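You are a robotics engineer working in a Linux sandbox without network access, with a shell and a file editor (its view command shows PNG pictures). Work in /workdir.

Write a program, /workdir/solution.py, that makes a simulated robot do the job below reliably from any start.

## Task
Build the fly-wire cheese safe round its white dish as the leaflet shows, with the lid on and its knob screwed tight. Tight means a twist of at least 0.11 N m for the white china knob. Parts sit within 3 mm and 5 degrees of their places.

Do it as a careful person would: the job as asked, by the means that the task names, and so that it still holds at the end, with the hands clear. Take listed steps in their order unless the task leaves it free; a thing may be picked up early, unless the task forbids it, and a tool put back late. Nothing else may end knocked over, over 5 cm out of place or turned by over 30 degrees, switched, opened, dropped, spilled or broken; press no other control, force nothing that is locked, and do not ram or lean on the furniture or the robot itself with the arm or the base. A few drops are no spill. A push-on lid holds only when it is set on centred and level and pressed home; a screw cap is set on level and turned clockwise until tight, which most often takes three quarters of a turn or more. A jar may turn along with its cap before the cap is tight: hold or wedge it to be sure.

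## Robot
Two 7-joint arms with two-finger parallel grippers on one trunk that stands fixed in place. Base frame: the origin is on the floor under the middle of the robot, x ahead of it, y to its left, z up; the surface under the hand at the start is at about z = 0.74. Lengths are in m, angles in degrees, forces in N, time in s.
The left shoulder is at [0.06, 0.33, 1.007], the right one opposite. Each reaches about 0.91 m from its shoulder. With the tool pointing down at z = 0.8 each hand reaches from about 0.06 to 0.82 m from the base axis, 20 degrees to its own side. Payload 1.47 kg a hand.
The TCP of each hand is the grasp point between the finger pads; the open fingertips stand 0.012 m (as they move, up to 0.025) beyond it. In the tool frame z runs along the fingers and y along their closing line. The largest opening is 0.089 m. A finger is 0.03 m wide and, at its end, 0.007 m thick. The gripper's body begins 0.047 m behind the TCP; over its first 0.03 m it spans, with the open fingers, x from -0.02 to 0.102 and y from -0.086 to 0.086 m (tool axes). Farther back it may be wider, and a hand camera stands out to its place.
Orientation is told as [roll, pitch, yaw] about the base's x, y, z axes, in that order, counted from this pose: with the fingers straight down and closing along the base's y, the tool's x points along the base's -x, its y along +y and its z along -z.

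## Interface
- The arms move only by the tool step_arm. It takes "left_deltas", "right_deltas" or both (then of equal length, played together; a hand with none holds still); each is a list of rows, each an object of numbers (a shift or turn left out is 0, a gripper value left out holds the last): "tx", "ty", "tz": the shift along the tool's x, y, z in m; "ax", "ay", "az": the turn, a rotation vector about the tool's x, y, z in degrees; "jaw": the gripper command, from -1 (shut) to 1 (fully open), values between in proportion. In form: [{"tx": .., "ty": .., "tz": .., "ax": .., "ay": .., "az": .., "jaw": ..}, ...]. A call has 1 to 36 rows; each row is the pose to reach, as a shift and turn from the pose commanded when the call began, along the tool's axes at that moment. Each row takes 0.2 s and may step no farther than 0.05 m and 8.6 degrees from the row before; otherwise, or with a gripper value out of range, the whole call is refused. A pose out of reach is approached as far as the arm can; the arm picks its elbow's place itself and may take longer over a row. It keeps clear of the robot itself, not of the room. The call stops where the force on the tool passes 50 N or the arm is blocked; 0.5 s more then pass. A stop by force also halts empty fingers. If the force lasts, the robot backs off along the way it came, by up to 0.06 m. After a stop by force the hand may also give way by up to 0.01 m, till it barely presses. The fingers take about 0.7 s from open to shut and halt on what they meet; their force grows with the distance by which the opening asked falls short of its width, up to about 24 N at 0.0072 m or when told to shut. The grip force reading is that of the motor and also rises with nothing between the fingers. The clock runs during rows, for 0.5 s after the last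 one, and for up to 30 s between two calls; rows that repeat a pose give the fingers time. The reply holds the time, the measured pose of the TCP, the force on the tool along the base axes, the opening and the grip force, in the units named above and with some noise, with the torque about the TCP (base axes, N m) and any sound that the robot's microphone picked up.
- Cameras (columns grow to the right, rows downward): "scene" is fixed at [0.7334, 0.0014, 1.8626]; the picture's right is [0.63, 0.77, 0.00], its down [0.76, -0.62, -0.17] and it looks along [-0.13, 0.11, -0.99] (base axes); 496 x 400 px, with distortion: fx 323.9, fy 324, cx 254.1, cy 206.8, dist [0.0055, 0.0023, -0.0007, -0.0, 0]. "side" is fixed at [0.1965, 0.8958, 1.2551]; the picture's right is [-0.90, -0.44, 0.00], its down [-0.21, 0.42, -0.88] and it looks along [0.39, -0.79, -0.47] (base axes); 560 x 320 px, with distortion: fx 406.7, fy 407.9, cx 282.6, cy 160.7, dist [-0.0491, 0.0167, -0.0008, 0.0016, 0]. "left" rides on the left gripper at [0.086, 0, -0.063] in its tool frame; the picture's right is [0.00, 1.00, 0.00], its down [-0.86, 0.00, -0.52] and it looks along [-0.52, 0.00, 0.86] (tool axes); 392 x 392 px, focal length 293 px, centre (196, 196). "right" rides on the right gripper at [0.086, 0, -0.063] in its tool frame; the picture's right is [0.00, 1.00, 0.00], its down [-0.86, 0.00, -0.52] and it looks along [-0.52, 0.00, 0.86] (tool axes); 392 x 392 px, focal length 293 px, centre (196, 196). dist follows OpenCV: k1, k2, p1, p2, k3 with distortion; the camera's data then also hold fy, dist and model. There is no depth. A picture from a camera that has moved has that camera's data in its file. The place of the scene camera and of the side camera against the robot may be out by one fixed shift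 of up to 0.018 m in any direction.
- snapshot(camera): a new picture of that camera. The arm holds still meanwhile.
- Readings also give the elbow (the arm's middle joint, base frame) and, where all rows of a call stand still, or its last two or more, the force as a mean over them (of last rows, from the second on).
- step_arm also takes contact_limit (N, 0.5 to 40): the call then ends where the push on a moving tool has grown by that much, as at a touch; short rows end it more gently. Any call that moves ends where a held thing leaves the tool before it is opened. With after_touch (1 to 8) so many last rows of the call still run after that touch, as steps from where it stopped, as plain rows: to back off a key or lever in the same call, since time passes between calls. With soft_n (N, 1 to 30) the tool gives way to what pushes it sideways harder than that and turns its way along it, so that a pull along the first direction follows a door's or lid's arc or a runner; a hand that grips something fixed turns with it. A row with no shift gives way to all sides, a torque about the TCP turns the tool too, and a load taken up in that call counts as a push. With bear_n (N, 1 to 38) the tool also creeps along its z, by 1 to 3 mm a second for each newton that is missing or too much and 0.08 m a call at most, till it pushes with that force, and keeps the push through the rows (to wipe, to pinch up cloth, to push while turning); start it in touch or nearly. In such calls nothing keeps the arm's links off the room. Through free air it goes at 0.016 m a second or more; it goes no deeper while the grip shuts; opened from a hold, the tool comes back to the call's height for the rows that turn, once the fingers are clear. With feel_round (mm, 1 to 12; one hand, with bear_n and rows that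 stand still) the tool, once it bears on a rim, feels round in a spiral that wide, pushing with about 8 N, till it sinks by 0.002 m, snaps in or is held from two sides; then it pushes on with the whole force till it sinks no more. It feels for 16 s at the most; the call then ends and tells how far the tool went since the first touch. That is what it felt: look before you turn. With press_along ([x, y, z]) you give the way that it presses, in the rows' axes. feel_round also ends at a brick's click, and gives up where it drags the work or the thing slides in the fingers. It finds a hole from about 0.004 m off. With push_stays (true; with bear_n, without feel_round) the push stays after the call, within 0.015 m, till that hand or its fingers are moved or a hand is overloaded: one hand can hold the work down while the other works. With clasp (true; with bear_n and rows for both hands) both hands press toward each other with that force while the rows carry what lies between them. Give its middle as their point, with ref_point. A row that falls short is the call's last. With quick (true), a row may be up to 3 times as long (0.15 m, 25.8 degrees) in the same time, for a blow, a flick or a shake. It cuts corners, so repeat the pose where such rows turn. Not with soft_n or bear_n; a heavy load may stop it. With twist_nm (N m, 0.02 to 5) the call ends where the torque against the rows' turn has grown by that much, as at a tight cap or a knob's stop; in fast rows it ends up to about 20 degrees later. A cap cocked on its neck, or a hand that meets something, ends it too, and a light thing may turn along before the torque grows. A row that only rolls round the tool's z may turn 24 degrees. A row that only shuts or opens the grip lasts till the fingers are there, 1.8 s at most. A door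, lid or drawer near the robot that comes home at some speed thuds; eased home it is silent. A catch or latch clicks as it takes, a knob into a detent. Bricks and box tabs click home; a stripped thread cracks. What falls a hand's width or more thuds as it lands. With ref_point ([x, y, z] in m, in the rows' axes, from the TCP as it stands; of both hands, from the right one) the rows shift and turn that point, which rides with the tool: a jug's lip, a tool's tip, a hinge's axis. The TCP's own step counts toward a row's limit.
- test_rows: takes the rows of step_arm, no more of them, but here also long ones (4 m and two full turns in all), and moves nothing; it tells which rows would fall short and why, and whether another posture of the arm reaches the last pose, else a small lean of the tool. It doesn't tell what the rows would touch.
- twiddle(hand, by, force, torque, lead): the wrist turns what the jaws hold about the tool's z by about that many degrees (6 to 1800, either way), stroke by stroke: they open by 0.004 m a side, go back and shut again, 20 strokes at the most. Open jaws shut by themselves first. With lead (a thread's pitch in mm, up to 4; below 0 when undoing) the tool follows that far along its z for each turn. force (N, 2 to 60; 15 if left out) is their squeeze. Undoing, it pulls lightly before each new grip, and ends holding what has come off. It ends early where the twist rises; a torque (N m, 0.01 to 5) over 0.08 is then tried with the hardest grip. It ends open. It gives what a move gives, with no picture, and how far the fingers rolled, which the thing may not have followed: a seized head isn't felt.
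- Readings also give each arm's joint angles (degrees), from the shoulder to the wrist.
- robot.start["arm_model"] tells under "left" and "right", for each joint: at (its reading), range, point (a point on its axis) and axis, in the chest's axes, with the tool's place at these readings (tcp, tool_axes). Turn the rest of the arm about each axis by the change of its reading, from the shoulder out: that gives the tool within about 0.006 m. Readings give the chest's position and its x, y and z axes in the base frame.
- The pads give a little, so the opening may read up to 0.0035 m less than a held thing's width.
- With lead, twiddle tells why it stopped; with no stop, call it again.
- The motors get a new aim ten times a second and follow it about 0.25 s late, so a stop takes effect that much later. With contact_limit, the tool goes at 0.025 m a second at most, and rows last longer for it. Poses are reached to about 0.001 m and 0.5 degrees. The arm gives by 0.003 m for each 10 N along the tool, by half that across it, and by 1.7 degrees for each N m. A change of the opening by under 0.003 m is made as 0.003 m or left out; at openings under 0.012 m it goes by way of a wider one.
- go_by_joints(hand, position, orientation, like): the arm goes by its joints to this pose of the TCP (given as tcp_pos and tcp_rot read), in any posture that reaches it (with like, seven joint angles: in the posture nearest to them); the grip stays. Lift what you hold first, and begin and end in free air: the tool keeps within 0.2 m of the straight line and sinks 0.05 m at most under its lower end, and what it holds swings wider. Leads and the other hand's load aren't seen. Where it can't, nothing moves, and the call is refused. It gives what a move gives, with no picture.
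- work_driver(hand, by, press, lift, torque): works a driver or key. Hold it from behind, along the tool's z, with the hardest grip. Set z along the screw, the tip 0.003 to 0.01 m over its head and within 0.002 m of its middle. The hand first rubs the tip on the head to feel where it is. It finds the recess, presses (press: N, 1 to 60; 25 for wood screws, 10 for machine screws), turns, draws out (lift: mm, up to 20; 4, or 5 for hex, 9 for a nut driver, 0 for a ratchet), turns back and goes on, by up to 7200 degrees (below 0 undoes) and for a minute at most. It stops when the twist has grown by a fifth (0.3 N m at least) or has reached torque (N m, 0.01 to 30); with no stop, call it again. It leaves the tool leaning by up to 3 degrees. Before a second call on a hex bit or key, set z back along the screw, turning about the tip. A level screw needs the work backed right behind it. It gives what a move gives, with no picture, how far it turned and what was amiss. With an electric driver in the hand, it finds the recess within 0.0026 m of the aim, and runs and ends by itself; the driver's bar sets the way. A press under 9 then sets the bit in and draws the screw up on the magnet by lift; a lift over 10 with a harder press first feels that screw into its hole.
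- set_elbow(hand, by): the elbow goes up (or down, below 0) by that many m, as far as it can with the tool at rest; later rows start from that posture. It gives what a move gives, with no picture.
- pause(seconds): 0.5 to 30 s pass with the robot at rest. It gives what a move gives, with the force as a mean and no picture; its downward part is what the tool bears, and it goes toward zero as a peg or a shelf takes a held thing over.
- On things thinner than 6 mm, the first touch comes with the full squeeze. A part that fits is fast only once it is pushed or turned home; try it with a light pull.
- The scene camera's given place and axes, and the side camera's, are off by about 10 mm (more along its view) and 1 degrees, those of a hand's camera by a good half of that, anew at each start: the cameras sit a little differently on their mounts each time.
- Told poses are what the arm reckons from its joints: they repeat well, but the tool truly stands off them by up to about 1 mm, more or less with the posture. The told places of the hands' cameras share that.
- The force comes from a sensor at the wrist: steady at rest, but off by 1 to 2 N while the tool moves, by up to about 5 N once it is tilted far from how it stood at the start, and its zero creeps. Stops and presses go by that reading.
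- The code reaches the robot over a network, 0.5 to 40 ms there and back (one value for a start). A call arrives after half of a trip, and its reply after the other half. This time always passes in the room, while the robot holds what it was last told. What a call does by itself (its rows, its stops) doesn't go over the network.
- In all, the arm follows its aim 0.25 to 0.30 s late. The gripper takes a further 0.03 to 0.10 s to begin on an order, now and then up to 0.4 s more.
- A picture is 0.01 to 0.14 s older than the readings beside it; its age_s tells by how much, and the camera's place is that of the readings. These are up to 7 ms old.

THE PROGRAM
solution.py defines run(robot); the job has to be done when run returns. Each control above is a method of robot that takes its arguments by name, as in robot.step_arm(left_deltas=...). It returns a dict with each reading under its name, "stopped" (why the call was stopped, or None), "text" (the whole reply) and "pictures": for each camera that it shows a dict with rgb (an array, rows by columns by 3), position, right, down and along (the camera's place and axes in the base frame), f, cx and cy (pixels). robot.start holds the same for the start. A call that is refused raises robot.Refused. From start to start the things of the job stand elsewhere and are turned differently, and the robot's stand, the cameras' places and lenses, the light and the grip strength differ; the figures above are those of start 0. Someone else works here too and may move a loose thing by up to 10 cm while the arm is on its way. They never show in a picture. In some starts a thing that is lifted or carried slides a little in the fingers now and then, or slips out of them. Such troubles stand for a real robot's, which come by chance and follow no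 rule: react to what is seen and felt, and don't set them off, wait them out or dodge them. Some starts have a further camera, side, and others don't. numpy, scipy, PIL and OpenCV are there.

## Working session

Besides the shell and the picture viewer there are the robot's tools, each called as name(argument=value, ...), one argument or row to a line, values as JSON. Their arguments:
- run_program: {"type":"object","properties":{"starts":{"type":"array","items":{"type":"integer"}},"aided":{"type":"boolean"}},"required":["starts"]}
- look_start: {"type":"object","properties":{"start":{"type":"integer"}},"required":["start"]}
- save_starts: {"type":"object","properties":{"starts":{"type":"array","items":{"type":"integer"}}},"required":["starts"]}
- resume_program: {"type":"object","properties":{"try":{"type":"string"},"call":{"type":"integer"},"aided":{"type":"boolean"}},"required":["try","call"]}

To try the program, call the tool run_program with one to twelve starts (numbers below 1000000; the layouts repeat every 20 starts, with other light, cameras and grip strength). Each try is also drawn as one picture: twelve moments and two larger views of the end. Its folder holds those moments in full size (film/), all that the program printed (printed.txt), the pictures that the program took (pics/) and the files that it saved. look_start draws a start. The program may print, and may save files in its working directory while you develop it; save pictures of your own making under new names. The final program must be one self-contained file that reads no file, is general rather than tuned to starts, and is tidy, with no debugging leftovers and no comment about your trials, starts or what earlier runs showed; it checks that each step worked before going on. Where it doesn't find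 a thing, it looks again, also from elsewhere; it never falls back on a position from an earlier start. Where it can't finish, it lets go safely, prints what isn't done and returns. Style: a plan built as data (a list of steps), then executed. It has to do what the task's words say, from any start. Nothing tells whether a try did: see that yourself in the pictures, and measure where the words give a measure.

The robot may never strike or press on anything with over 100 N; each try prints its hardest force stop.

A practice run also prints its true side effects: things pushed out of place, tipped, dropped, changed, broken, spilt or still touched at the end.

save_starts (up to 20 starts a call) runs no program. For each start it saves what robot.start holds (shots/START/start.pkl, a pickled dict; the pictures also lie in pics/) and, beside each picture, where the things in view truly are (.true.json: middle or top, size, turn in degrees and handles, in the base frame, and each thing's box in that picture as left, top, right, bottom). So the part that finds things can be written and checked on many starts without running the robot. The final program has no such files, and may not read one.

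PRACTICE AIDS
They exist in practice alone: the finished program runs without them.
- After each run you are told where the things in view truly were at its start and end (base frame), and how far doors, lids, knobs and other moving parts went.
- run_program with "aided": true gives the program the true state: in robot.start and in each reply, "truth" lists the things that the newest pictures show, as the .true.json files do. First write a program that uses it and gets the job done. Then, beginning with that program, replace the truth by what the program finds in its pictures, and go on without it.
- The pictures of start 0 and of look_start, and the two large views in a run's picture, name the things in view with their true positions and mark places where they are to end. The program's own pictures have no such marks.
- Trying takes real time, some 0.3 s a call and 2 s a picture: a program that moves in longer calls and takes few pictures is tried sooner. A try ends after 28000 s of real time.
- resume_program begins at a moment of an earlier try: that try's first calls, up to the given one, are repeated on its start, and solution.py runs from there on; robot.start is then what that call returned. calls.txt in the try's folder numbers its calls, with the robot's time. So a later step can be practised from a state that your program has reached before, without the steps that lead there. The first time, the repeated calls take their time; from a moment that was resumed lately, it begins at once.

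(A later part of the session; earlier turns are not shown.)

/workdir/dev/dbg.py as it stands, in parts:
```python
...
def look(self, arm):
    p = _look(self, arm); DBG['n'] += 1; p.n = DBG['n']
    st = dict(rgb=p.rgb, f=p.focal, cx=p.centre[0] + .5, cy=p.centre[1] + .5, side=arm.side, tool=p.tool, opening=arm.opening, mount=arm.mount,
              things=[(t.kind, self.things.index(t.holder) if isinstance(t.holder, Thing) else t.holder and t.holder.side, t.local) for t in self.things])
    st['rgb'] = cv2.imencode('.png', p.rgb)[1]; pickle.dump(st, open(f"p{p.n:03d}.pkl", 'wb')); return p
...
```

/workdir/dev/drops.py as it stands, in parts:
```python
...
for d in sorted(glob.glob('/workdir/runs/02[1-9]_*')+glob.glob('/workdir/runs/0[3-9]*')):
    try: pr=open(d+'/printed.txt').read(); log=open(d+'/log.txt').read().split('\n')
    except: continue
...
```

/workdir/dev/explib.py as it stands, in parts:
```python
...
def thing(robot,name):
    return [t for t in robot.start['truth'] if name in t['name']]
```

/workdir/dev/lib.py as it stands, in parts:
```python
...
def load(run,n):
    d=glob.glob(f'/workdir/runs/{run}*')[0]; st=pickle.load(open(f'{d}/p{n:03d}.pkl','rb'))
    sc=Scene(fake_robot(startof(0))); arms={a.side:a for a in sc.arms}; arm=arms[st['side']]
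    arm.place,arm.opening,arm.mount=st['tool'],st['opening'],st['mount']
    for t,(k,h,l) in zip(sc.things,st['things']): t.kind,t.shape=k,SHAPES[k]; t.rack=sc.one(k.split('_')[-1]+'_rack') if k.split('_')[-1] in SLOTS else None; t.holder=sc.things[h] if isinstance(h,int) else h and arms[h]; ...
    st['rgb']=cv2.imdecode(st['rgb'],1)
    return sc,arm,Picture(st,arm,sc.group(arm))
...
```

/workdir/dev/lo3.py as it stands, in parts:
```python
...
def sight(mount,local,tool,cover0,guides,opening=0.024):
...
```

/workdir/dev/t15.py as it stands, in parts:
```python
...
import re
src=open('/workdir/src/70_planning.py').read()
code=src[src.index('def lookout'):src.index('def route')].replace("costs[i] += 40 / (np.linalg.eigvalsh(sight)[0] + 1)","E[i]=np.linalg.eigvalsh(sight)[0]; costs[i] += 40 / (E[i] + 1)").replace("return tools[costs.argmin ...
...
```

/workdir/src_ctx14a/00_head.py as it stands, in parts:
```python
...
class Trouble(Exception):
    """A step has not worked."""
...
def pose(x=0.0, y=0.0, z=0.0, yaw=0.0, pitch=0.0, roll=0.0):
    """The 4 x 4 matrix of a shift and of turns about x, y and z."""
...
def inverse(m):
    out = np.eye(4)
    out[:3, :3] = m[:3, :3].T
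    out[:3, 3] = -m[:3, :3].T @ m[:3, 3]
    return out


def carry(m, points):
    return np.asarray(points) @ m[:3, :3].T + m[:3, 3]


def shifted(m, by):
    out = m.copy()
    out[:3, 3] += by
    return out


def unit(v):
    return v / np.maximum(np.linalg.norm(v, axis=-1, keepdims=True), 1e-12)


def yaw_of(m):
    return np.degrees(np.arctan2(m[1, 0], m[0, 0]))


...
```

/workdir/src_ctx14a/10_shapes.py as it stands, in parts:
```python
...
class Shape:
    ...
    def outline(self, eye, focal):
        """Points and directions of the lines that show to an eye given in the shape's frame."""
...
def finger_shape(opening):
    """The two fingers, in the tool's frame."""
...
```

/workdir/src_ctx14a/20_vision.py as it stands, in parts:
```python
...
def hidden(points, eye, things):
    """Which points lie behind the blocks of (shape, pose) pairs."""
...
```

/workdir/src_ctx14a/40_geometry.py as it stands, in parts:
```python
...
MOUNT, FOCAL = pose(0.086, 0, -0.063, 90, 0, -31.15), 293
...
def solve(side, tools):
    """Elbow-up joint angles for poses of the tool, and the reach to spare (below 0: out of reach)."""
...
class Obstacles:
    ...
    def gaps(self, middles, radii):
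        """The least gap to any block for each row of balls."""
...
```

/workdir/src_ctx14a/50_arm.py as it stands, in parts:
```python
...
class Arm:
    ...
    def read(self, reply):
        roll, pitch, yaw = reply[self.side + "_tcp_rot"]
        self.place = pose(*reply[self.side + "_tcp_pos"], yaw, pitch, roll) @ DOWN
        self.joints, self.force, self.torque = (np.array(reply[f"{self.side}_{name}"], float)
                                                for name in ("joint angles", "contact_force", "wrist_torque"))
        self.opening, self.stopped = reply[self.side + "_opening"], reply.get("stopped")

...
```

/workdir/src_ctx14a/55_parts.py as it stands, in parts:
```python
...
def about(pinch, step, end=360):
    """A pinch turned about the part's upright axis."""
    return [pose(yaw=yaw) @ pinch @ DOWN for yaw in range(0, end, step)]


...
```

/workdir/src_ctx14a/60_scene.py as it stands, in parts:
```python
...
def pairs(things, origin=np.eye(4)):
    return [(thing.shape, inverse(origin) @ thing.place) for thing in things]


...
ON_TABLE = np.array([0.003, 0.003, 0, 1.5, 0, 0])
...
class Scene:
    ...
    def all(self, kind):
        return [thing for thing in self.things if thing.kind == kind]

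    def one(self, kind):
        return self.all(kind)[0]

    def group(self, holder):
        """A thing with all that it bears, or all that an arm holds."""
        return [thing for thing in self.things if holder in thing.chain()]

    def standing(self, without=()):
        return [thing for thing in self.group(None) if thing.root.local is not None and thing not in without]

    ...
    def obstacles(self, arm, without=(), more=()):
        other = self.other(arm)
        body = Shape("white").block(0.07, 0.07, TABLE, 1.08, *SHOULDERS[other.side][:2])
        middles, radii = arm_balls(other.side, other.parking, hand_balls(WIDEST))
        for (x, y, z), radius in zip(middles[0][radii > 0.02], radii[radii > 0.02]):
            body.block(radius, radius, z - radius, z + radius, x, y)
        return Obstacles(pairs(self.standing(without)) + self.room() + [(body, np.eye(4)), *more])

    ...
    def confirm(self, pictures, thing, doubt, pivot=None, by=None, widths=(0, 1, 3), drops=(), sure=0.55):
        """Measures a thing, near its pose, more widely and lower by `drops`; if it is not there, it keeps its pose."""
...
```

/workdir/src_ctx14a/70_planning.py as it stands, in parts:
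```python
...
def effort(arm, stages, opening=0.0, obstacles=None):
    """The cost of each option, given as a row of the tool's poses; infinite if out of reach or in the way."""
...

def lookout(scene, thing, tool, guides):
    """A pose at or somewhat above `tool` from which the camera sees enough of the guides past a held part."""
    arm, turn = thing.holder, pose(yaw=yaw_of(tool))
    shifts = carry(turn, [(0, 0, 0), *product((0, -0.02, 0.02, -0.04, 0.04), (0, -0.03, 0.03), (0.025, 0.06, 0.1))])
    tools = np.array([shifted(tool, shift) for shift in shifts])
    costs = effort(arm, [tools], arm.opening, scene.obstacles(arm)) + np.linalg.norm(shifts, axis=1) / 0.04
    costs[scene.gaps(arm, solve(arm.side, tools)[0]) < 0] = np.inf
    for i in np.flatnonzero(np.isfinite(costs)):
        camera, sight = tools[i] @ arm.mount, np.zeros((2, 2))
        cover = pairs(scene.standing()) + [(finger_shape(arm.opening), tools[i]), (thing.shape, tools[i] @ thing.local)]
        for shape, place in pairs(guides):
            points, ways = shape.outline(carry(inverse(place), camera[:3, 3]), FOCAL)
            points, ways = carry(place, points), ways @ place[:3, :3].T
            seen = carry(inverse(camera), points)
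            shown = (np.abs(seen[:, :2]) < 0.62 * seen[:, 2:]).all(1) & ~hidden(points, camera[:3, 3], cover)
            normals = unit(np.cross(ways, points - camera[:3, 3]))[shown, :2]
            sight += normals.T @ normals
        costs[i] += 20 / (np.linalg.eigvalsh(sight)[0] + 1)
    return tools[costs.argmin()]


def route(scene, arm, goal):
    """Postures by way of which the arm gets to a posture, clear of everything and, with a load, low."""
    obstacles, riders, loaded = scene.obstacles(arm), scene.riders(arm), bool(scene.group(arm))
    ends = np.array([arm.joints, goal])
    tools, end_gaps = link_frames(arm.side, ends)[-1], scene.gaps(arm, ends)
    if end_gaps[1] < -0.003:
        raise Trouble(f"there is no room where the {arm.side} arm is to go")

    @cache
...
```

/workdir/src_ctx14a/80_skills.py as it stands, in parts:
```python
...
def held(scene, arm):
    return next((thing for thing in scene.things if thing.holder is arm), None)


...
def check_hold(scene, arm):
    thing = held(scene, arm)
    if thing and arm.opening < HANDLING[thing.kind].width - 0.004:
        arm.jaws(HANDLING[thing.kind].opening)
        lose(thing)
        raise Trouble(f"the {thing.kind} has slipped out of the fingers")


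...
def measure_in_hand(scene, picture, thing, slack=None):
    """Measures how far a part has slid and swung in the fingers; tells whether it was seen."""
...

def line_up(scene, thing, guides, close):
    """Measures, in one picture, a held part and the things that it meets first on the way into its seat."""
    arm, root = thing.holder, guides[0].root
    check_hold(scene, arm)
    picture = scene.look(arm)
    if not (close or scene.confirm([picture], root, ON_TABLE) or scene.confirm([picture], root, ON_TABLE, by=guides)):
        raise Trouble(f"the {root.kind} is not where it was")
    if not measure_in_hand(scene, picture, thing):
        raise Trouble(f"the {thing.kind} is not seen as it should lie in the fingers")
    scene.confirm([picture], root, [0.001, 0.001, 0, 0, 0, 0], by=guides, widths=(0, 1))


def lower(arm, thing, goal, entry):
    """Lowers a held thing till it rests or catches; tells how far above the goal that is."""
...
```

```bash
cd /workdir && grep -c "lid on: the base is not" runs/*/printed.txt | grep -v ':0'; grep -c "tight: the base is not" runs/*/printed.txt | grep -v ':0'; echo; grep -H . runs/06[5-9]*/printed.txt runs/07*/printed.txt | grep -v "is built" | sed 's/runs\///; s/\/printed.txt//' | cut -c1-150 | head -70
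```

```text
runs/019_start47/printed.txt:4
runs/025_start77/printed.txt:1
runs/078_start164/printed.txt:4
runs/079_start164/printed.txt:4
runs/021_start66/printed.txt:4

065_start143:set the top frame on the pegs: the frame has slipped out of the fingers
065_start143:set the top frame on the pegs: the frame has slipped out of the fingers
065_start144:set the top frame on the pegs: the frame has slipped out of the fingers
065_start5311:slide panel 4 into the grooves: no grip was found for the panel
065_start5311:set the knob on its stud: the knob was not gripped
065_start5311:set the knob on its stud: the knob was not gripped
065_start5311:set the knob on its stud: the knob was not gripped
065_start5311:set the knob on its stud: the knob was not gripped
065_start5311:set the knob on its stud: the knob was not gripped
065_start5311:Not done: set the knob on its stud; screw the knob tight; take the hands clear
066_start130:(np.float64(0.768315267716577), array([  4.5, -16.7,   0. , 122.8,  60.7,  78. ,  78.3]), 90, 90, 0)
067_start143:time: 83.0
067_start143:left_tcp_pos: [0.4893, -0.1129, 0.7871]
067_start143:left_tcp_rot: [-0.1, 0.0, 168.5]
067_start143:left_contact_force: [-1.1, 0.9, 1.6]
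067_start143:left_mean force: [-1.7, 1.71, 9.73]
067_start143:left_wrist_torque: [-0.01, -0.07, 0.0]
067_start143:left_opening: 0.0
067_start143:left_finger_force: 21.8
067_start143:left_joint angles: [46.2, 40.4, -0.3, 89.9, 0.1, 49.8, 34.4]
067_start143:left_elbow: [0.2188, 0.164, 1.196]
067_start143:left joints allow a turn about the tool's z of: [240.0, -170.0]
067_start143:stops so far: 1, the hardest at 50 N
067_start143:stopped in row 1 (left hand): the force on the tool passed its limit at 50 N (the readings are from after the stop); the commanded pose i
068_start144:DROPPED post at share 0.81, foot [0.424, -0.274, 0.15]
068_start144:stand post 1 in the base: the post has slipped out of the fingers
068_start144:   match p15 lying_post 0.83 [533.  53.  44.] 91 12
068_start144:   match p15 post 0.81 [ 434. -241.   40.] -135 0
068_start144:stand post 1 in the base: the post lies where it can be neither gripped nor drawn out
068_start144:   match p21 lying_post 0.80 [ 416. -451.   51.] 60 28
068_start144:   match p21 post 0.00 [ 416. -451.   51.] 60 28
068_start144:   match p27 lying_post 0.87 [ 419. -452.   42.] -118 23
068_start144:   match p27 post 0.80 [ 434. -241.   38.] -135 0
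068_start144:dragged [ 416. -451.  791.] 60 -> [ 419. -452.  782.] -118
068_start144:stand post 1 in the base: the lying_post is not where it was
068_start144:   match p34 lying_post 0.84 [ 417. -456.   28.] -119 24
068_start144:   match p34 post 0.83 [ 434. -241.   38.] -136 0
068_start144:stand post 1 in the base: the lying_post was not gripped
068_start144:   match p43 lying_post 0.80 [534.  53.  43.] 91 14
068_start144:   match p43 post 0.00 [534.  53.  43.] 91 14
068_start144:stand post 1 in the base: no free spot was found for the lying_post
068_start144:-> stand post 1 in the base False
068_start144:DROPPED post at share 0.82, foot [0.434, -0.255, 0.137]
068_start144:stand post 2 in the base: the post has slipped out of the fingers
068_start144:   match p52 lying_post 1.29 [ 545. -316.   -1.] -101 1
068_start144:-> stand post 2 in the base True
068_start144:DROPPED post at share 0.54, foot [0.455, -0.055, 0.18]
068_start144:stand post 3 in the base: the post has slipped out of the fingers
068_start144:   match p83 lying_post 1.18 [461. -88.   1.] -31 0
068_start144:   match p89 lying_post 1.16 [ 541. -106.    1.] -31 2
068_start144:   match p89 post 0.98 [ 393. -335.   13.] -113 30
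068_start144:-> stand post 3 in the base True
068_start144:DROPPED post at share 0.35, foot [0.299, -0.065, 0.079]
068_start144:stand post 4 in the base: the post has slipped out of the fingers
068_start144:   match p117 lying_post 1.27 [218. -30.  -5.] 179 1
068_start144:-> stand post 4 in the base True
069_start142:DROPPED post at share 0.37, foot [0.534, 0.026, 0.111]
069_start142:stand post 1 in the base: the post has slipped out of the fingers
069_start142:   match p15 lying_post 1.23 [474. 126.   0.] 134 1
069_start142:   match p21 lying_post 1.26 [417. 244.   0.] 133 3
069_start142:dragged [474. 127. 740.] 134 -> [416. 243. 740.] 133
069_start142:-> stand post 1 in the base True
069_start142:DROPPED post at share 0.06, foot [0.429, 0.1, 0.069]
069_start142:stand post 2 in the base: the post has slipped out of the fingers
069_start142:   match p42 lying_post 1.25 [495. 163.   0.] 95 6
069_start142:   match p48 lying_post 1.19 [446. 261.  -1.] 95 1
069_start142:dragged [495. 163. 740.] 95 -> [446. 261. 740.] 95
069_start142:stand post 2 in the base: the lying_post is not where it was
069_start142:-> stand post 2 in the base True
069_start142:DROPPED post at share 0.83, foot [0.462, -0.103, 0.063]
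```

```bash
cd /workdir && python3 - <<'E'
import re
p='src/70_planning.py'; t=open(p).read()
a=t.index('def lookout('); b=t.index('def route(')
t=t[:a]+'''def sight(scene, thing, tool, guides):
    """How many points of the guides the camera sees past a held part, in the direction that they tell least about."""
    camera, telling = tool @ thing.holder.mount, np.zeros((2, 2))
    cover = pairs(scene.standing()) + [(finger_shape(thing.holder.opening), tool), (thing.shape, tool @ thing.local)]
    for shape, place in pairs(guides):
        points, ways = shape.outline(carry(inverse(place), camera[:3, 3]), FOCAL)
        points, ways = carry(place, points), ways @ place[:3, :3].T
        seen = carry(inverse(camera), points)
        shown = (np.abs(seen[:, :2]) < 0.62 * seen[:, 2:]).all(1) & ~hidden(points, camera[:3, 3], cover)
        normals = unit(np.cross(ways, points - camera[:3, 3]))[shown, :2]
        telling += normals.T @ normals
    return np.linalg.eigvalsh(telling)[0]


def lookout(scene, thing, tool, guides):
    """A pose at or somewhat above `tool` from which the camera sees enough of the guides past a held part."""
    arm, turn = thing.holder, pose(yaw=yaw_of(tool))
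    shifts = carry(turn, [(0, 0, 0), *product((0, -0.02, 0.02, -0.04, 0.04), (0, -0.03, 0.03), (0.025, 0.06, 0.1))])
    tools = np.array([shifted(tool, shift) for shift in shifts])
    costs = effort(arm, [tools], arm.opening, scene.obstacles(arm)) + np.linalg.norm(shifts, axis=1) / 0.04
    costs[scene.gaps(arm, solve(arm.side, tools)[0]) < 0] = np.inf
    for i in np.flatnonzero(np.isfinite(costs)):
        costs[i] += 20 / (sight(scene, thing, tools[i], guides) + 1)
    return tools[costs.argmin()]


'''+t[b:]
open(p,'w').write(t)
E
cd dev && cat > lo4.py <<'E'
from lib import *
import re,collections
R=collections.defaultdict(list)
for f in sorted(glob.glob('/workdir/runs/*/log.txt')):
    run=f.split('/')[3]
    if int(run[:3])<37: continue
    L=open(f).read().split('\n')
    for a,b in zip(L,L[1:]):
        m=re.match(r'\d+ +p(\d+) (base|post_rack|panel_rack) ([\d.]+)/(\d+)',b)
        if m and 'swing' in a:
            try: sc,arm,pic=load(run,int(m[1]))
            except Exception: continue
            th=held(sc,arm)
            if th and arm.place[2,3]<1.08:
                root=sc.one(m[2])
                if np.linalg.norm((arm.place-root.place)[:2,3])<0.2:
                    R[th.kind,m[2]].append((round(sight(sc,th,arm.place,sc.group(root)),1),float(m[3]),int(m[4]),run[4:]))
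for k,v in R.items():
    v.sort(); print(k,len(v),'median',v[len(v)//2][0],v[:30 if k[0]=='lid' else 4])
E
python3 lo4.py
```

```text
('dish', 'base') 10 median 29.8 [(np.float64(16.8), 0.97, 69, 'start152'), (np.float64(19.5), 0.91, 140, 'start160'), (np.float64(22.4), 0.9, 158, 'start144'), (np.float64(26.6), 0.81, 98, 'start143')]
('post', 'base') 35 median 47.3 [(np.float64(16.0), 0.96, 68, 'start4208'), (np.float64(18.7), 0.98, 81, 'start5311'), (np.float64(21.3), 0.88, 104, 'start142'), (np.float64(21.9), 0.82, 79, 'start143')]
('panel', 'base') 29 median 158.4 [(np.float64(80.2), 0.95, 414, 'start4208'), (np.float64(90.0), 0.96, 487, 'start153'), (np.float64(102.7), 0.9, 500, 'start5311'), (np.float64(103.9), 0.91, 479, 'start4208')]
('frame', 'base') 7 median 129.9 [(np.float64(104.2), 0.8, 398, 'start144'), (np.float64(122.1), 0.81, 402, 'start164'), (np.float64(124.1), 0.82, 427, 'start4208'), (np.float64(129.9), 0.78, 457, 'start160')]
('lid', 'base') 10 median 15.4 [(np.float64(0.0), 0.0, 0, 'start164'), (np.float64(0.0), 0.0, 0, 'start164'), (np.float64(0.0), 0.0, 0, 'start164'), (np.float64(0.0), 0.5, 4, 'start164'), (np.float64(10.9), 0.81, 37, 'start5311'), (np.float64(15.4), 0.91, 109, 'start160'), (np.float64(16.6), 0.95, 111, 'start152'), (np.float64(22.0), 0.9, 57, 'start4208'), (np.float64(28.6), 0.85, 80, 'start143'), (np.float64(30.6), 0.8, 76, 'start144')]
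('knob', 'base') 5 median 69.3 [(np.float64(45.8), 0.88, 315, 'start4208'), (np.float64(60.8), 0.68, 218, 'start144'), (np.float64(69.3), 0.83, 307, 'start152'), (np.float64(72.5), 0.79, 324, 'start160')]
('lying_post', 'post_rack') 2 median 30.2 [(np.float64(9.6), 0.89, 96, 'start142'), (np.float64(30.2), 0.68, 286, 'start142')]
('post', 'post_rack') 2 median 3.6 [(np.float64(3.6), 0.83, 65, 'start142'), (np.float64(3.6), 0.98, 63, 'start142')]
('panel', 'panel_rack') 5 median 32.6 [(np.float64(32.4), 0.78, 156, 'start153'), (np.float64(32.6), 0.81, 156, 'start153'), (np.float64(32.6), 0.84, 156, 'start153'), (np.float64(33.4), 0.81, 156, 'start153')]
```

```bash
cd /workdir && python3 - <<'E'
p='src/70_planning.py'; t=open(p).read()
t=t.replace('''    """How many points of the guides the camera sees past a held part, in the direction that they tell least about."""''',
'''    """How many points of the guides the camera sees past a held part, split by the two directions that they fix."""''')
t=t.replace("    return np.linalg.eigvalsh(telling)[0]\n","    return np.linalg.eigvalsh(telling)\n")
t=t.replace("20 / (sight(scene, thing, tools[i], guides) + 1)","20 / (sight(scene, thing, tools[i], guides).min() + 1)")
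open(p,'w').write(t)
p='src/80_skills.py'; t=open(p).read()
old=t[t.index('def line_up('):t.index('    if not measure_in_hand(scene, picture, thing):\n        raise Trouble(f"the {thing.kind} is not seen')]
new='''def line_up(scene, thing, guides, close):
    """Measures, in one picture, a held part and the things that it meets first on the way into its seat.

    Where the part hides nearly all that it is to join, as the lid may, the last look at that has to serve.
    """
    arm, root = thing.holder, guides[0].root
    check_hold(scene, arm)
    picture = scene.look(arm)
    if not close and sight(scene, thing, arm.place, scene.group(root)).sum() > 30:
        if not any(scene.confirm([picture], root, ON_TABLE, by=some) for some in (None, guides)):
            arm.shunned.append(arm.place)
            raise Trouble(f"the {root.kind} is not where it was")
'''
t=t.replace(old,new); open(p,'w').write(t)
E
diff -r src src_ctx14a | head -90; dev/build.sh dev/dbg.py
```

```text
diff -r src/70_planning.py src_ctx14a/70_planning.py
68,81d67
< def sight(scene, thing, tool, guides):
<     """How many points of the guides the camera sees past a held part, split by the two directions that they fix."""
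<     camera, telling = tool @ thing.holder.mount, np.zeros((2, 2))
<     cover = pairs(scene.standing()) + [(finger_shape(thing.holder.opening), tool), (thing.shape, tool @ thing.local)]
<     for shape, place in pairs(guides):
<         points, ways = shape.outline(carry(inverse(place), camera[:3, 3]), FOCAL)
<         points, ways = carry(place, points), ways @ place[:3, :3].T
<         seen = carry(inverse(camera), points)
<         shown = (np.abs(seen[:, :2]) < 0.62 * seen[:, 2:]).all(1) & ~hidden(points, camera[:3, 3], cover)
<         normals = unit(np.cross(ways, points - camera[:3, 3]))[shown, :2]
<         telling += normals.T @ normals
<     return np.linalg.eigvalsh(telling)
< 
< 
90c76,85
<         costs[i] += 20 / (sight(scene, thing, tools[i], guides).min() + 1)
---
>         camera, sight = tools[i] @ arm.mount, np.zeros((2, 2))
>         cover = pairs(scene.standing()) + [(finger_shape(arm.opening), tools[i]), (thing.shape, tools[i] @ thing.local)]
>         for shape, place in pairs(guides):
>             points, ways = shape.outline(carry(inverse(place), camera[:3, 3]), FOCAL)
>             points, ways = carry(place, points), ways @ place[:3, :3].T
>             seen = carry(inverse(camera), points)
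>             shown = (np.abs(seen[:, :2]) < 0.62 * seen[:, 2:]).all(1) & ~hidden(points, camera[:3, 3], cover)
>             normals = unit(np.cross(ways, points - camera[:3, 3]))[shown, :2]
>             sight += normals.T @ normals
>         costs[i] += 20 / (np.linalg.eigvalsh(sight)[0] + 1)
diff -r src/80_skills.py src_ctx14a/80_skills.py
195,198c195
<     """Measures, in one picture, a held part and the things that it meets first on the way into its seat.
< 
<     Where the part hides nearly all that it is to join, as the lid may, the last look at that has to serve.
<     """
---
>     """Measures, in one picture, a held part and the things that it meets first on the way into its seat."""
202,205c199,200
<     if not close and sight(scene, thing, arm.place, scene.group(root)).sum() > 30:
<         if not any(scene.confirm([picture], root, ON_TABLE, by=some) for some in (None, guides)):
<             arm.shunned.append(arm.place)
<             raise Trouble(f"the {root.kind} is not where it was")
---
>     if not (close or scene.confirm([picture], root, ON_TABLE) or scene.confirm([picture], root, ON_TABLE, by=guides)):
>         raise Trouble(f"the {root.kind} is not where it was")
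1972 solution.py
```

run_program(
  starts=[164,47,77,172],
)

```text
start 164: the program ran to its end; ended at 675 s after 425 calls; force stops 0; side effects: none; picture: runs/080_start164/film.png
truly, at the start (base frame, m): oak safe base middle [0.402, -0.176, 0.751], turned -123.0 degrees; grooved corner post middle [0.355, 0.19, 0.811], turned -123.0 degrees; fly-wire panel middle [0.436, 0.044, 0.798], turned -88.0 degrees; grooved corner post middle [0.326, 0.144, 0.811], turned -33.0 degrees; fly-wire panel middle [0.482, 0.046, 0.798], turned -88.0 degrees; grooved corner post middle [0.297, 0.099, 0.811], turned -123.0 degrees; fly-wire panel middle [0.528, 0.047, 0.798], turned -88.0 degrees; grooved corner post middle [0.268, 0.053, 0.811], turned 147.0 degrees; fly-wire panel middle [0.574, 0.049, 0.798], turned -88.0 degrees; white cheese dish middle [0.61, 0.248, 0.754], turned -180.0 degrees; square top frame middle [0.343, -0.432, 0.747], turned -121.0 degrees; green safe lid middle [0.625, -0.458, 0.759], turned -91.0 degrees; white china knob middle [0.568, -0.229, 0.754], turned 96.0 degrees; panel rack middle [0.505, 0.047, 0.75], turned -88.0 degrees; post rack middle [0.312, 0.121, 0.751], turned -123.0 degrees; cheese safe leaflet middle [0.736, -0.122, 0.873], turned -96.0 degrees
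truly, at the end (base frame, m): oak safe base middle [0.402, -0.176, 0.751], turned -123.0 degrees; grooved corner post middle [0.502, -0.155, 0.811], turned 147.0 degrees; fly-wire panel middle [0.462, -0.215, 0.814], turned -123.0 degrees; grooved corner post middle [0.423, -0.275, 0.811], turned 57.0 degrees; fly-wire panel middle [0.362, -0.236, 0.814], turned 147.0 degrees; grooved corner post middle [0.302, -0.197, 0.811], turned -33.0 degrees; fly-wire panel middle [0.442, -0.116, 0.814], turned 147.0 degrees; grooved corner post middle [0.381, -0.076, 0.811], turned -123.0 degrees; fly-wire panel middle [0.342, -0.136, 0.814], turned -123.0 degrees; white cheese dish middle [0.402, -0.177, 0.77], turned 86.0 degrees; square top frame middle [0.402, -0.176, 0.874], turned -34.0 degrees; green safe lid middle [0.402, -0.176, 0.892], turned -34.0 degrees; white china knob middle [0.402, -0.176, 0.916], turned 152.0 degrees; living room light switch middle [0.35, -0.687, 1.15], slid to -0.0 (shut 0.0, open 0.003)
truly, parts that move: living room light switch slides from 0 (shut) to 3 (open) mm: -0 at the start, -0 to -0 on the way, -0 at the end
The cheese safe is built and its knob is tight.

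start 47: the program ran to its end; ended at 705 s after 458 calls; force stops 0; side effects: none; picture: runs/080_start47/film.png
truly, at the start (base frame, m): oak safe base middle [0.682, -0.052, 0.751], turned -92.0 degrees; grooved corner post middle [0.503, 0.18, 0.811], turned -96.0 degrees; fly-wire panel middle [0.583, 0.174, 0.798], turned -96.0 degrees; grooved corner post middle [0.497, 0.126, 0.811], turned -6.0 degrees; fly-wire panel middle [0.629, 0.169, 0.798], turned -96.0 degrees; grooved corner post middle [0.492, 0.072, 0.811], turned -96.0 degrees; fly-wire panel middle [0.675, 0.164, 0.798], turned -96.0 degrees; grooved corner post middle [0.486, 0.019, 0.811], turned 174.0 degrees; fly-wire panel middle [0.721, 0.159, 0.798], turned -96.0 degrees; white cheese dish middle [0.768, 0.368, 0.754], turned -4.0 degrees; square top frame middle [0.533, -0.421, 0.747], turned 72.0 degrees; green safe lid middle [0.778, -0.285, 0.759], turned -115.0 degrees; white china knob middle [0.693, -0.466, 0.754], turned -178.0 degrees; post rack middle [0.494, 0.099, 0.751], turned -96.0 degrees; panel rack middle [0.652, 0.167, 0.75], turned -96.0 degrees; living room light switch middle [0.55, -0.587, 1.15], slid to -0.0 (shut 0.0, open 0.003)
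truly, at the end (base frame, m): oak safe base middle [0.624, -0.052, 0.751], turned -92.0 degrees; grooved corner post middle [0.694, -0.127, 0.811], turned 88.0 degrees; fly-wire panel middle [0.696, -0.056, 0.814], turned -92.0 degrees; grooved corner post middle [0.699, 0.017, 0.811], turned 178.0 degrees; fly-wire panel middle [0.621, -0.125, 0.814], turned 178.0 degrees; grooved corner post middle [0.55, -0.122, 0.811], turned -2.0 degrees; fly-wire panel middle [0.627, 0.019, 0.814], turned -2.0 degrees; grooved corner post middle [0.555, 0.022, 0.811], turned -92.0 degrees; fly-wire panel middle [0.552, -0.05, 0.814], turned -92.0 degrees; white cheese dish middle [0.625, -0.053, 0.77], turned -36.0 degrees; square top frame middle [0.624, -0.053, 0.874], turned -92.0 degrees; green safe lid middle [0.624, -0.053, 0.892], turned 177.0 degrees; white china knob middle [0.624, -0.053, 0.916], turned 95.0 degrees; living room light switch middle [0.55, -0.587, 1.15], slid to -0.0 (shut 0.0, open 0.003)
truly, parts that move: living room light switch slides from 0 (shut) to 3 (open) mm: -0 at the start, -0 to -0 on the way, -0 at the end
put the lid on: the lid is not where it was
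The cheese safe is built and its knob is tight.

start 77: the program ran to its end; ended at 673 s after 436 calls; force stops 0; side effects: none; picture: runs/080_start77/film.png
truly, at the start (base frame, m): oak safe base middle [0.736, -0.085, 0.751], turned 95.0 degrees; grooved corner post middle [0.454, 0.235, 0.811], turned -64.0 degrees; fly-wire panel middle [0.599, 0.135, 0.798], turned -91.0 degrees; grooved corner post middle [0.477, 0.187, 0.811], turned 26.0 degrees; fly-wire panel middle [0.645, 0.135, 0.798], turned -91.0 degrees; grooved corner post middle [0.5, 0.138, 0.811], turned -64.0 degrees; fly-wire panel middle [0.691, 0.134, 0.798], turned -91.0 degrees; grooved corner post middle [0.524, 0.089, 0.811], turned -154.0 degrees; fly-wire panel middle [0.737, 0.133, 0.798], turned -91.0 degrees; white cheese dish middle [0.707, 0.308, 0.754], turned -102.0 degrees; square top frame middle [0.548, -0.3, 0.747], turned -176.0 degrees; green safe lid middle [0.804, -0.393, 0.759], turned -99.0 degrees; white china knob middle [0.589, -0.491, 0.754], turned 78.0 degrees
truly, at the end (base frame, m): oak safe base middle [0.558, -0.084, 0.751], turned 95.0 degrees; grooved corner post middle [0.636, -0.15, 0.811], turned 95.0 degrees; fly-wire panel middle [0.564, -0.156, 0.814], turned 5.0 degrees; grooved corner post middle [0.493, -0.163, 0.811], turned 5.0 degrees; fly-wire panel middle [0.63, -0.078, 0.814], turned -85.0 degrees; grooved corner post middle [0.623, -0.006, 0.811], turned -174.0 degrees; fly-wire panel middle [0.486, -0.09, 0.814], turned -85.0 degrees; grooved corner post middle [0.48, -0.019, 0.811], turned -85.0 degrees; fly-wire panel middle [0.551, -0.013, 0.814], turned 5.0 degrees; white cheese dish middle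 [0.559, -0.085, 0.77], turned -126.0 degrees; square top frame middle [0.558, -0.084, 0.874], turned -175.0 degrees; green safe lid middle [0.558, -0.084, 0.892], turned -86.0 degrees; white china knob middle [0.558, -0.084, 0.916], turned 81.0 degrees
The cheese safe is built and its knob is tight.

start 172: the program ran to its end; ended at 686 s after 452 calls; force stops 0; side effects: none; picture: runs/080_start172/film.png
truly, at the start (base frame, m): oak safe base middle [0.685, -0.132, 0.751], turned 85.0 degrees; grooved corner post middle [0.44, 0.211, 0.811], turned -70.0 degrees; fly-wire panel middle [0.627, 0.115, 0.798], turned -71.0 degrees; grooved corner post middle [0.458, 0.161, 0.811], turned 20.0 degrees; fly-wire panel middle [0.671, 0.129, 0.798], turned -71.0 degrees; grooved corner post middle [0.477, 0.11, 0.811], turned -70.0 degrees; fly-wire panel middle [0.714, 0.144, 0.798], turned -71.0 degrees; grooved corner post middle [0.495, 0.059, 0.811], turned -160.0 degrees; fly-wire panel middle [0.758, 0.159, 0.798], turned -71.0 degrees; white cheese dish middle [0.675, 0.324, 0.754], turned 175.0 degrees; square top frame middle [0.476, -0.182, 0.747], turned 177.0 degrees; green safe lid middle [0.743, -0.439, 0.759], turned 165.0 degrees; white china knob middle [0.608, -0.406, 0.754], turned 61.0 degrees; post rack middle [0.467, 0.135, 0.751], turned -70.0 degrees; panel rack middle [0.692, 0.137, 0.75], turned -71.0 degrees
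truly, at the end (base frame, m): oak safe base middle [0.525, -0.113, 0.751], turned 85.0 degrees; grooved corner post middle [0.59, -0.191, 0.811], turned 85.0 degrees; fly-wire panel middle [0.596, -0.119, 0.814], turned 85.0 degrees; grooved corner post middle [0.603, -0.047, 0.811], turned 175.0 degrees; fly-wire panel middle [0.518, -0.185, 0.814], turned -5.0 degrees; grooved corner post middle [0.446, -0.178, 0.811], turned -5.0 degrees; fly-wire panel middle [0.531, -0.041, 0.814], turned 175.0 degrees; grooved corner post middle [0.459, -0.035, 0.811], turned -95.0 degrees; fly-wire panel middle [0.453, -0.106, 0.814], turned -95.0 degrees; white cheese dish middle [0.524, -0.112, 0.77], turned 170.0 degrees; square top frame middle [0.525, -0.112, 0.874], turned -95.0 degrees; green safe lid middle [0.525, -0.112, 0.892], turned -96.0 degrees; white china knob middle [0.525, -0.112, 0.916], turned 153.0 degrees; living room light switch middle [0.55, -0.637, 1.15], slid to -0.0 (shut 0.0, open 0.003)
truly, parts that move: living room light switch slides from 0 (shut) to 3 (open) mm: -0 at the start, -0 to -0 on the way, -0 at the end
The cheese safe is built and its knob is tight.
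```

```bash
cd /workdir && grep -l "dish does not go" runs/*/printed.txt; for r in 080_start172 080_start47; do echo $r; sed -n '/== put the dish/,/== stand post 1/p' runs/$r/log.txt | grep -v swing | cut -c1-150; done; for f in $(grep -l "dish does not go" runs/*/log.txt); do echo $f;  sed -n '/== put the dish/,/== stand post 1/p' $f | grep -v swing | head -40| cut -c1-150; done
```

```text
runs/026_start93/printed.txt
runs/051_start127/printed.txt
runs/063_start152/printed.txt
runs/063_start4208/printed.txt
runs/076_start172/printed.txt
080_start172
98 == put the dish into the recess
106    p12 dish 0.86/66 [ 0.3 -0.6  0. ]
106    p12 dish 0.86/66 [ 0.3 -0.6  0. ]
106    p12 dish 0.86/66 [ 0.3 -0.6  0. ]
111   take dish left tilt 20 w=7.2 at [675.2 323.9] q=[-11.  53.   2.  68.  17.  69. -37.]
114    p13 dish@hand 0.30/52 [-0.2  0.3 -0.7 -0.1 -0.6  0.7]
114    p13 dish@hand 0.70/49 [-0.3 -0.8  0.3  0.2 -0.1 -5.8]
114    p13 dish@hand 0.74/50 [-2.6  1.3  2.5  1.7 -0.3 -5.6]
114    p13 dish@hand 0.72/49 [-0.3  0.7 -5.5  0.2 -0.1 -5.8]
114    p13 dish@hand 0.37/59 [-2.5  1.6 -8.1  1.8  0.2 -1.1]
114    p13 dish@hand 0.25/60 [-2.6  2.1 -2.8  2.1  1.6 -4.7]
114   measure_in_hand dish True p13 [  -0.6   35.2   51.8 -163.5   28.5    3.5]
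122    p14 base 0.75/135 [0.6 0.8 0.1]
122    p14 base 0.76/135 [0.6 0.8 0.1]
122    p14 base 0.76/135 [0.6 0.8 0.1]
122    p14 dish@hand 0.68/49 [-0.  -0.  -0.  -0.  -0.1  0.1]
122    p14 dish@hand 0.68/49 [-0.  -0.  -0.  -0.  -0.1  0.1]
122    p14 dish@hand 0.68/49 [-0.  -0.  -0.  -0.  -0.1  0.1]
122    p14 dish@hand 0.68/49 [-0.1  1.5 -5.8 -0.  -0.1  0. ]
122    p14 dish@hand 0.55/47 [-2.8 -0.2 -5.9  2.3  1.3 -4.6]
122    p14 dish@hand 0.52/47 [-3.5  0.8 -8.   2.2 -1.5 -6.2]
122   measure_in_hand dish True p14 [  -0.7   35.2   51.9 -163.4   28.5    3.4]
122    p14 base/base 0.75/135 [-0.  0.]
122    p14 base/base 0.75/135 [-0.  0.]
127    p15 dish@hand 0.68/49 [-0.   0.   0.1  0.   0.  -0. ]
127    p15 dish@hand 0.68/49 [-0.   0.   0.1  0.   0.  -0. ]
127    p15 dish@hand 0.68/49 [-0.   0.   0.1  0.   0.  -0. ]
127    p15 dish@hand 0.68/49 [-0.1  1.5 -5.7 -0.   0.  -0.1]
127    p15 dish@hand 0.68/44 [ 0.4  1.2 -9.  -0.6 -1.3 -2.2]
127    p15 dish@hand 0.35/39 [-2.2  3.3 -2.8  1.4  0.7 -1.5]
127   measure_in_hand dish True p15 [  -0.7   35.2   51.9 -163.4   28.5    3.4]
127    p15 base/base 0.55/66 [0.  0.2]
127    p15 base/base 0.60/70 [-1.   0.3]
130    stop l stopped in row 7 (left hand): the force on the tool changed by as much [544.4 -70.2 798.1] F [-0.4  0.1  0. ]
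130   lower above 0.4 err [ 0.5 -0.4  0.4  0.1  0.1  0.2] F [-0.4  0.1  0. ]
133   insert 
134    p16 base 0.75/219 [ 0.5 -0.5  0. ]
134    p16 base 0.75/219 [ 0.5 -0.5  0. ]
134    p16 base 0.75/219 [ 0.5 -0.5  0. ]
134    p16 dish 0.92/66 [ 0.2  0.2  0.2 -0.  -0.1 -0.1]
134    p16 dish 0.92/66 [ 0.2  0.2  0.2 -0.  -0.1 -0.1]
134    p16 dish 0.92/66 [ 0.3  0.2  0.3 -0.  -0.1 -0. ]
134   check_seated 
134 == stand post 1 in the base
080_start47
73 == put the dish into the recess
80    p9 dish 0.87/66 [ 0.7  0.4 -0. ]
80    p9 dish 0.87/66 [ 0.7  0.4 -0. ]
80    p9 dish 0.87/66 [ 0.7  0.4 -0. ]
85   take dish left tilt 20 w=6.8 at [768.  367.7] q=[-13.  57.   1.  64.  22.  58.  -4.]
88    p10 dish@hand 0.35/55 [-0.3  0.3 -1.5 -0.2 -1.2  0.7]
88    p10 dish@hand 0.87/55 [-2.9  0.6  3.3  2.2  0.2 -3.6]
88    p10 dish@hand 0.85/55 [-3.   0.7  3.6  2.3  0.2 -3.7]
88    p10 dish@hand 0.80/48 [-0.5  0.1 -5.3  0.2 -0.5 -4.3]
88    p10 dish@hand 0.32/57 [-2.1  1.5 -7.4  2.   1.6 -1. ]
88    p10 dish@hand 0.31/54 [-3.2 -0.3 -6.2  3.1  1.4  2.6]
88   measure_in_hand dish True p10 [  -3.7   35.5   56.3 -160.6  -31.5   -3.3]
96    p11 base 0.97/156 [-0.1 -0.3  0.1]
96    p11 dish@hand 0.75/54 [-0.1  0.1  0.  -0.  -0.1 -0.2]
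96    p11 dish@hand 0.76/51 [ 0.5 -0.8 -2.  -0.3 -0.4 -0.4]
96    p11 dish@hand 0.88/48 [ 2.6 -2.2 -2.7 -1.8 -0.9 -0.8]
96    p11 dish@hand 0.86/49 [ 2.5 -0.5 -8.2 -2.  -0.9 -0.9]
96    p11 dish@hand 0.58/56 [-1.4  1.3 -6.1  0.3 -1.9 -3.5]
96    p11 dish@hand 0.30/55 [-1.6  1.2 -4.1  0.8 -0.3  2.4]
96   measure_in_hand dish True p11 [  -0.5   33.9   53.  -162.1  -29.3   -4.6]
96    p11 base/base 0.98/156 [0. 0.]
100    p12 dish@hand 0.81/48 [ 0.  -0.  -0.1 -0.   0.  -0. ]
100    p12 dish@hand 0.85/48 [ 0.  -0.  -0.1 -0.   0.  -0. ]
100    p12 dish@hand 0.81/48 [ 0.  -0.  -0.1 -0.   0.  -0. ]
100    p12 dish@hand 0.85/48 [ 0.   1.6 -5.8 -0.   0.  -0.1]
100    p12 dish@hand 0.64/51 [-0.1  1.5 -3.7 -0.6 -3.1 -4.8]
100    p12 dish@hand 0.29/36 [-3.   1.1 -3.1  2.8  2.4  2.4]
100   measure_in_hand dish True p12 [  -0.4   33.9   52.9 -162.1  -29.3   -4.6]
100    p12 base/base 0.85/118 [0.3 0.4]
100    p12 base/base 0.84/118 [0.3 0.4]
103    stop l stopped in row 7 (left hand): the force on the tool changed by as much [633.9  -7.1 797.7] F [-0.3 -0.1  0.1]
103   lower above 0.0 err [ 0.5 -0.2  0.  -0.2 -0.2  0. ] F [-0.3 -0.1  0.1]
106   insert 
107    p13 base 0.85/260 [-0.2 -0.2 -0.1]
107    p13 base 0.85/260 [-0.2 -0.1 -0.1]
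107    p13 base 0.85/260 [-0.2 -0.1 -0.1]
107    p13 dish 0.90/68 [ 0.7  0.2 -0.4 -0.   0.2 -0.1]
107    p13 dish 0.90/68 [ 0.7  0.2 -0.4 -0.   0.2 -0.1]
107    p13 dish 0.90/68 [ 0.7  0.3 -0.3 -0.   0.1 -0.1]
107   check_seated 
107 == stand post 1 in the base
runs/026_start93/log.txt
91 == put the dish into the recess
99    p11 dish 0.93/67 [1.2 0.5 0. ]
99    p11 dish 0.93/67 [1.2 0.5 0. ]
99    p11 dish 0.91/66 [1.2 0.5 0. ]
104   take dish left tilt 20 w=6.7 at [619.7 388.7] q=[  8.  33.  -3. 105. -25.  47.  24.]
106    p12 dish@hand 0.43/45 [ 0.2 -0.6 -0.4 -0.   0.4  0.3]
106    p12 dish@hand 0.84/44 [-2.4 -1.1  2.5 -1.6 -0.3  5. ]
106    p12 dish@hand 0.79/44 [-2.6 -1.2  2.9 -1.7 -0.5  5.1]
106    p12 dish@hand 0.74/43 [-1.1 -2.4 -6.  -1.   0.7  3.9]
106    p12 dish@hand 0.40/45 [-3.   0.4  0.2 -1.5 -2.3  2.4]
106    p12 dish@hand 0.33/49 [-2.7 -0.4 -6.7 -1.9 -0.5  0.1]
106   measure_in_hand dish True p12 [ -3.3 -36.7  54.3 165.   -2.4   0.2]
115    p13 base 0.96/98 [-0.2  0.2  0. ]
115    p13 dish@hand 0.74/44 [-0.2 -0.1  0.2 -0.1 -0.1  0. ]
115    p13 dish@hand 0.76/44 [-0.2 -0.1  0.2 -0.1 -0.1  0. ]
115    p13 dish@hand 0.64/41 [ 1.2  1.3 -3.1  0.2  1.5 -1.3]
115    p13 dish@hand 0.79/43 [ 1.6  0.3 -5.9  1.2 -0.   0.4]
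115    p13 dish@hand 0.63/43 [-1.2 -1.5 -6.6 -0.6  0.   3.7]
115    p13 dish@hand 0.28/47 [-1.3 -1.3 -3.1 -0.8  0.4 -1.2]
115   measure_in_hand dish True p13 [ -3.6 -36.8  54.5 165.   -2.6   0.3]
115    p13 base/base 0.96/98 [-0.  0.]
118    p14 dish@hand 0.82/44 [-0.  -0.   0.1 -0.  -0.   0.1]
118    p14 dish@hand 0.82/44 [-0. -0.  0. -0. -0.  0.]
118    p14 dish@hand 0.82/42 [ 1.4  1.1 -2.9  0.4  1.4 -0.5]
118    p14 dish@hand 0.68/41 [ 2.2  0.9 -7.6  1.5 -0.   0.3]
118    p14 dish@hand 0.64/42 [ 0.9  0.5 -3.3  1.8 -5.7  4.4]
118    p14 dish@hand 0.45/28 [-1.6 -1.8 -1.5 -0.8  0.5 -0.4]
118   measure_in_hand dish True p14 [ -3.7 -36.9  54.5 165.   -2.6   0.3]
118    p14 base/base 0.95/86 [-0.1  0.1]
121    stop l stopped in row 5 (left hand): the force on the tool changed by as much [524.9 -91.6 803.5] F [ 0.1 -0.3  0.4]
122    stop l stopped in row 3 (left hand): the force on the tool changed by as much [524.7 -91.7 803.4] F [-0.4  0.2  0.6]
122   lower above 4.5 err [0.6 0.2 4.5 0.3 0.1 0. ] F [-0.4  0.2  0.6]
125    p15 base 0.97/98 [ 0.1 -0.   0. ]
125    p15 dish@hand 0.77/44 [-0.1 -0.   0.2 -0.1 -0.   0.2]
125    p15 dish@hand 0.77/45 [-0.3  0.  -0.  -0.1 -0.4 -0.8]
125    p15 dish@hand 0.73/45 [-0.3 -0.1  0.4 -0.2 -0.1  0.3]
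125    p15 dish@hand 0.71/42 [ 1.3 -0.1 -5.1  1.1 -0.4  0.6]
125    p15 dish@hand 0.58/42 [ 1.2  0.5 -3.6  1.8 -5.2  4.7]
125    p15 dish@hand 0.28/52 [-2.1 -1.7  0.6 -2.1  3.8 -2. ]
125   measure_in_hand dish True p15 [ -3.8 -37.   54.5 165.3  -2.7   0.3]
```

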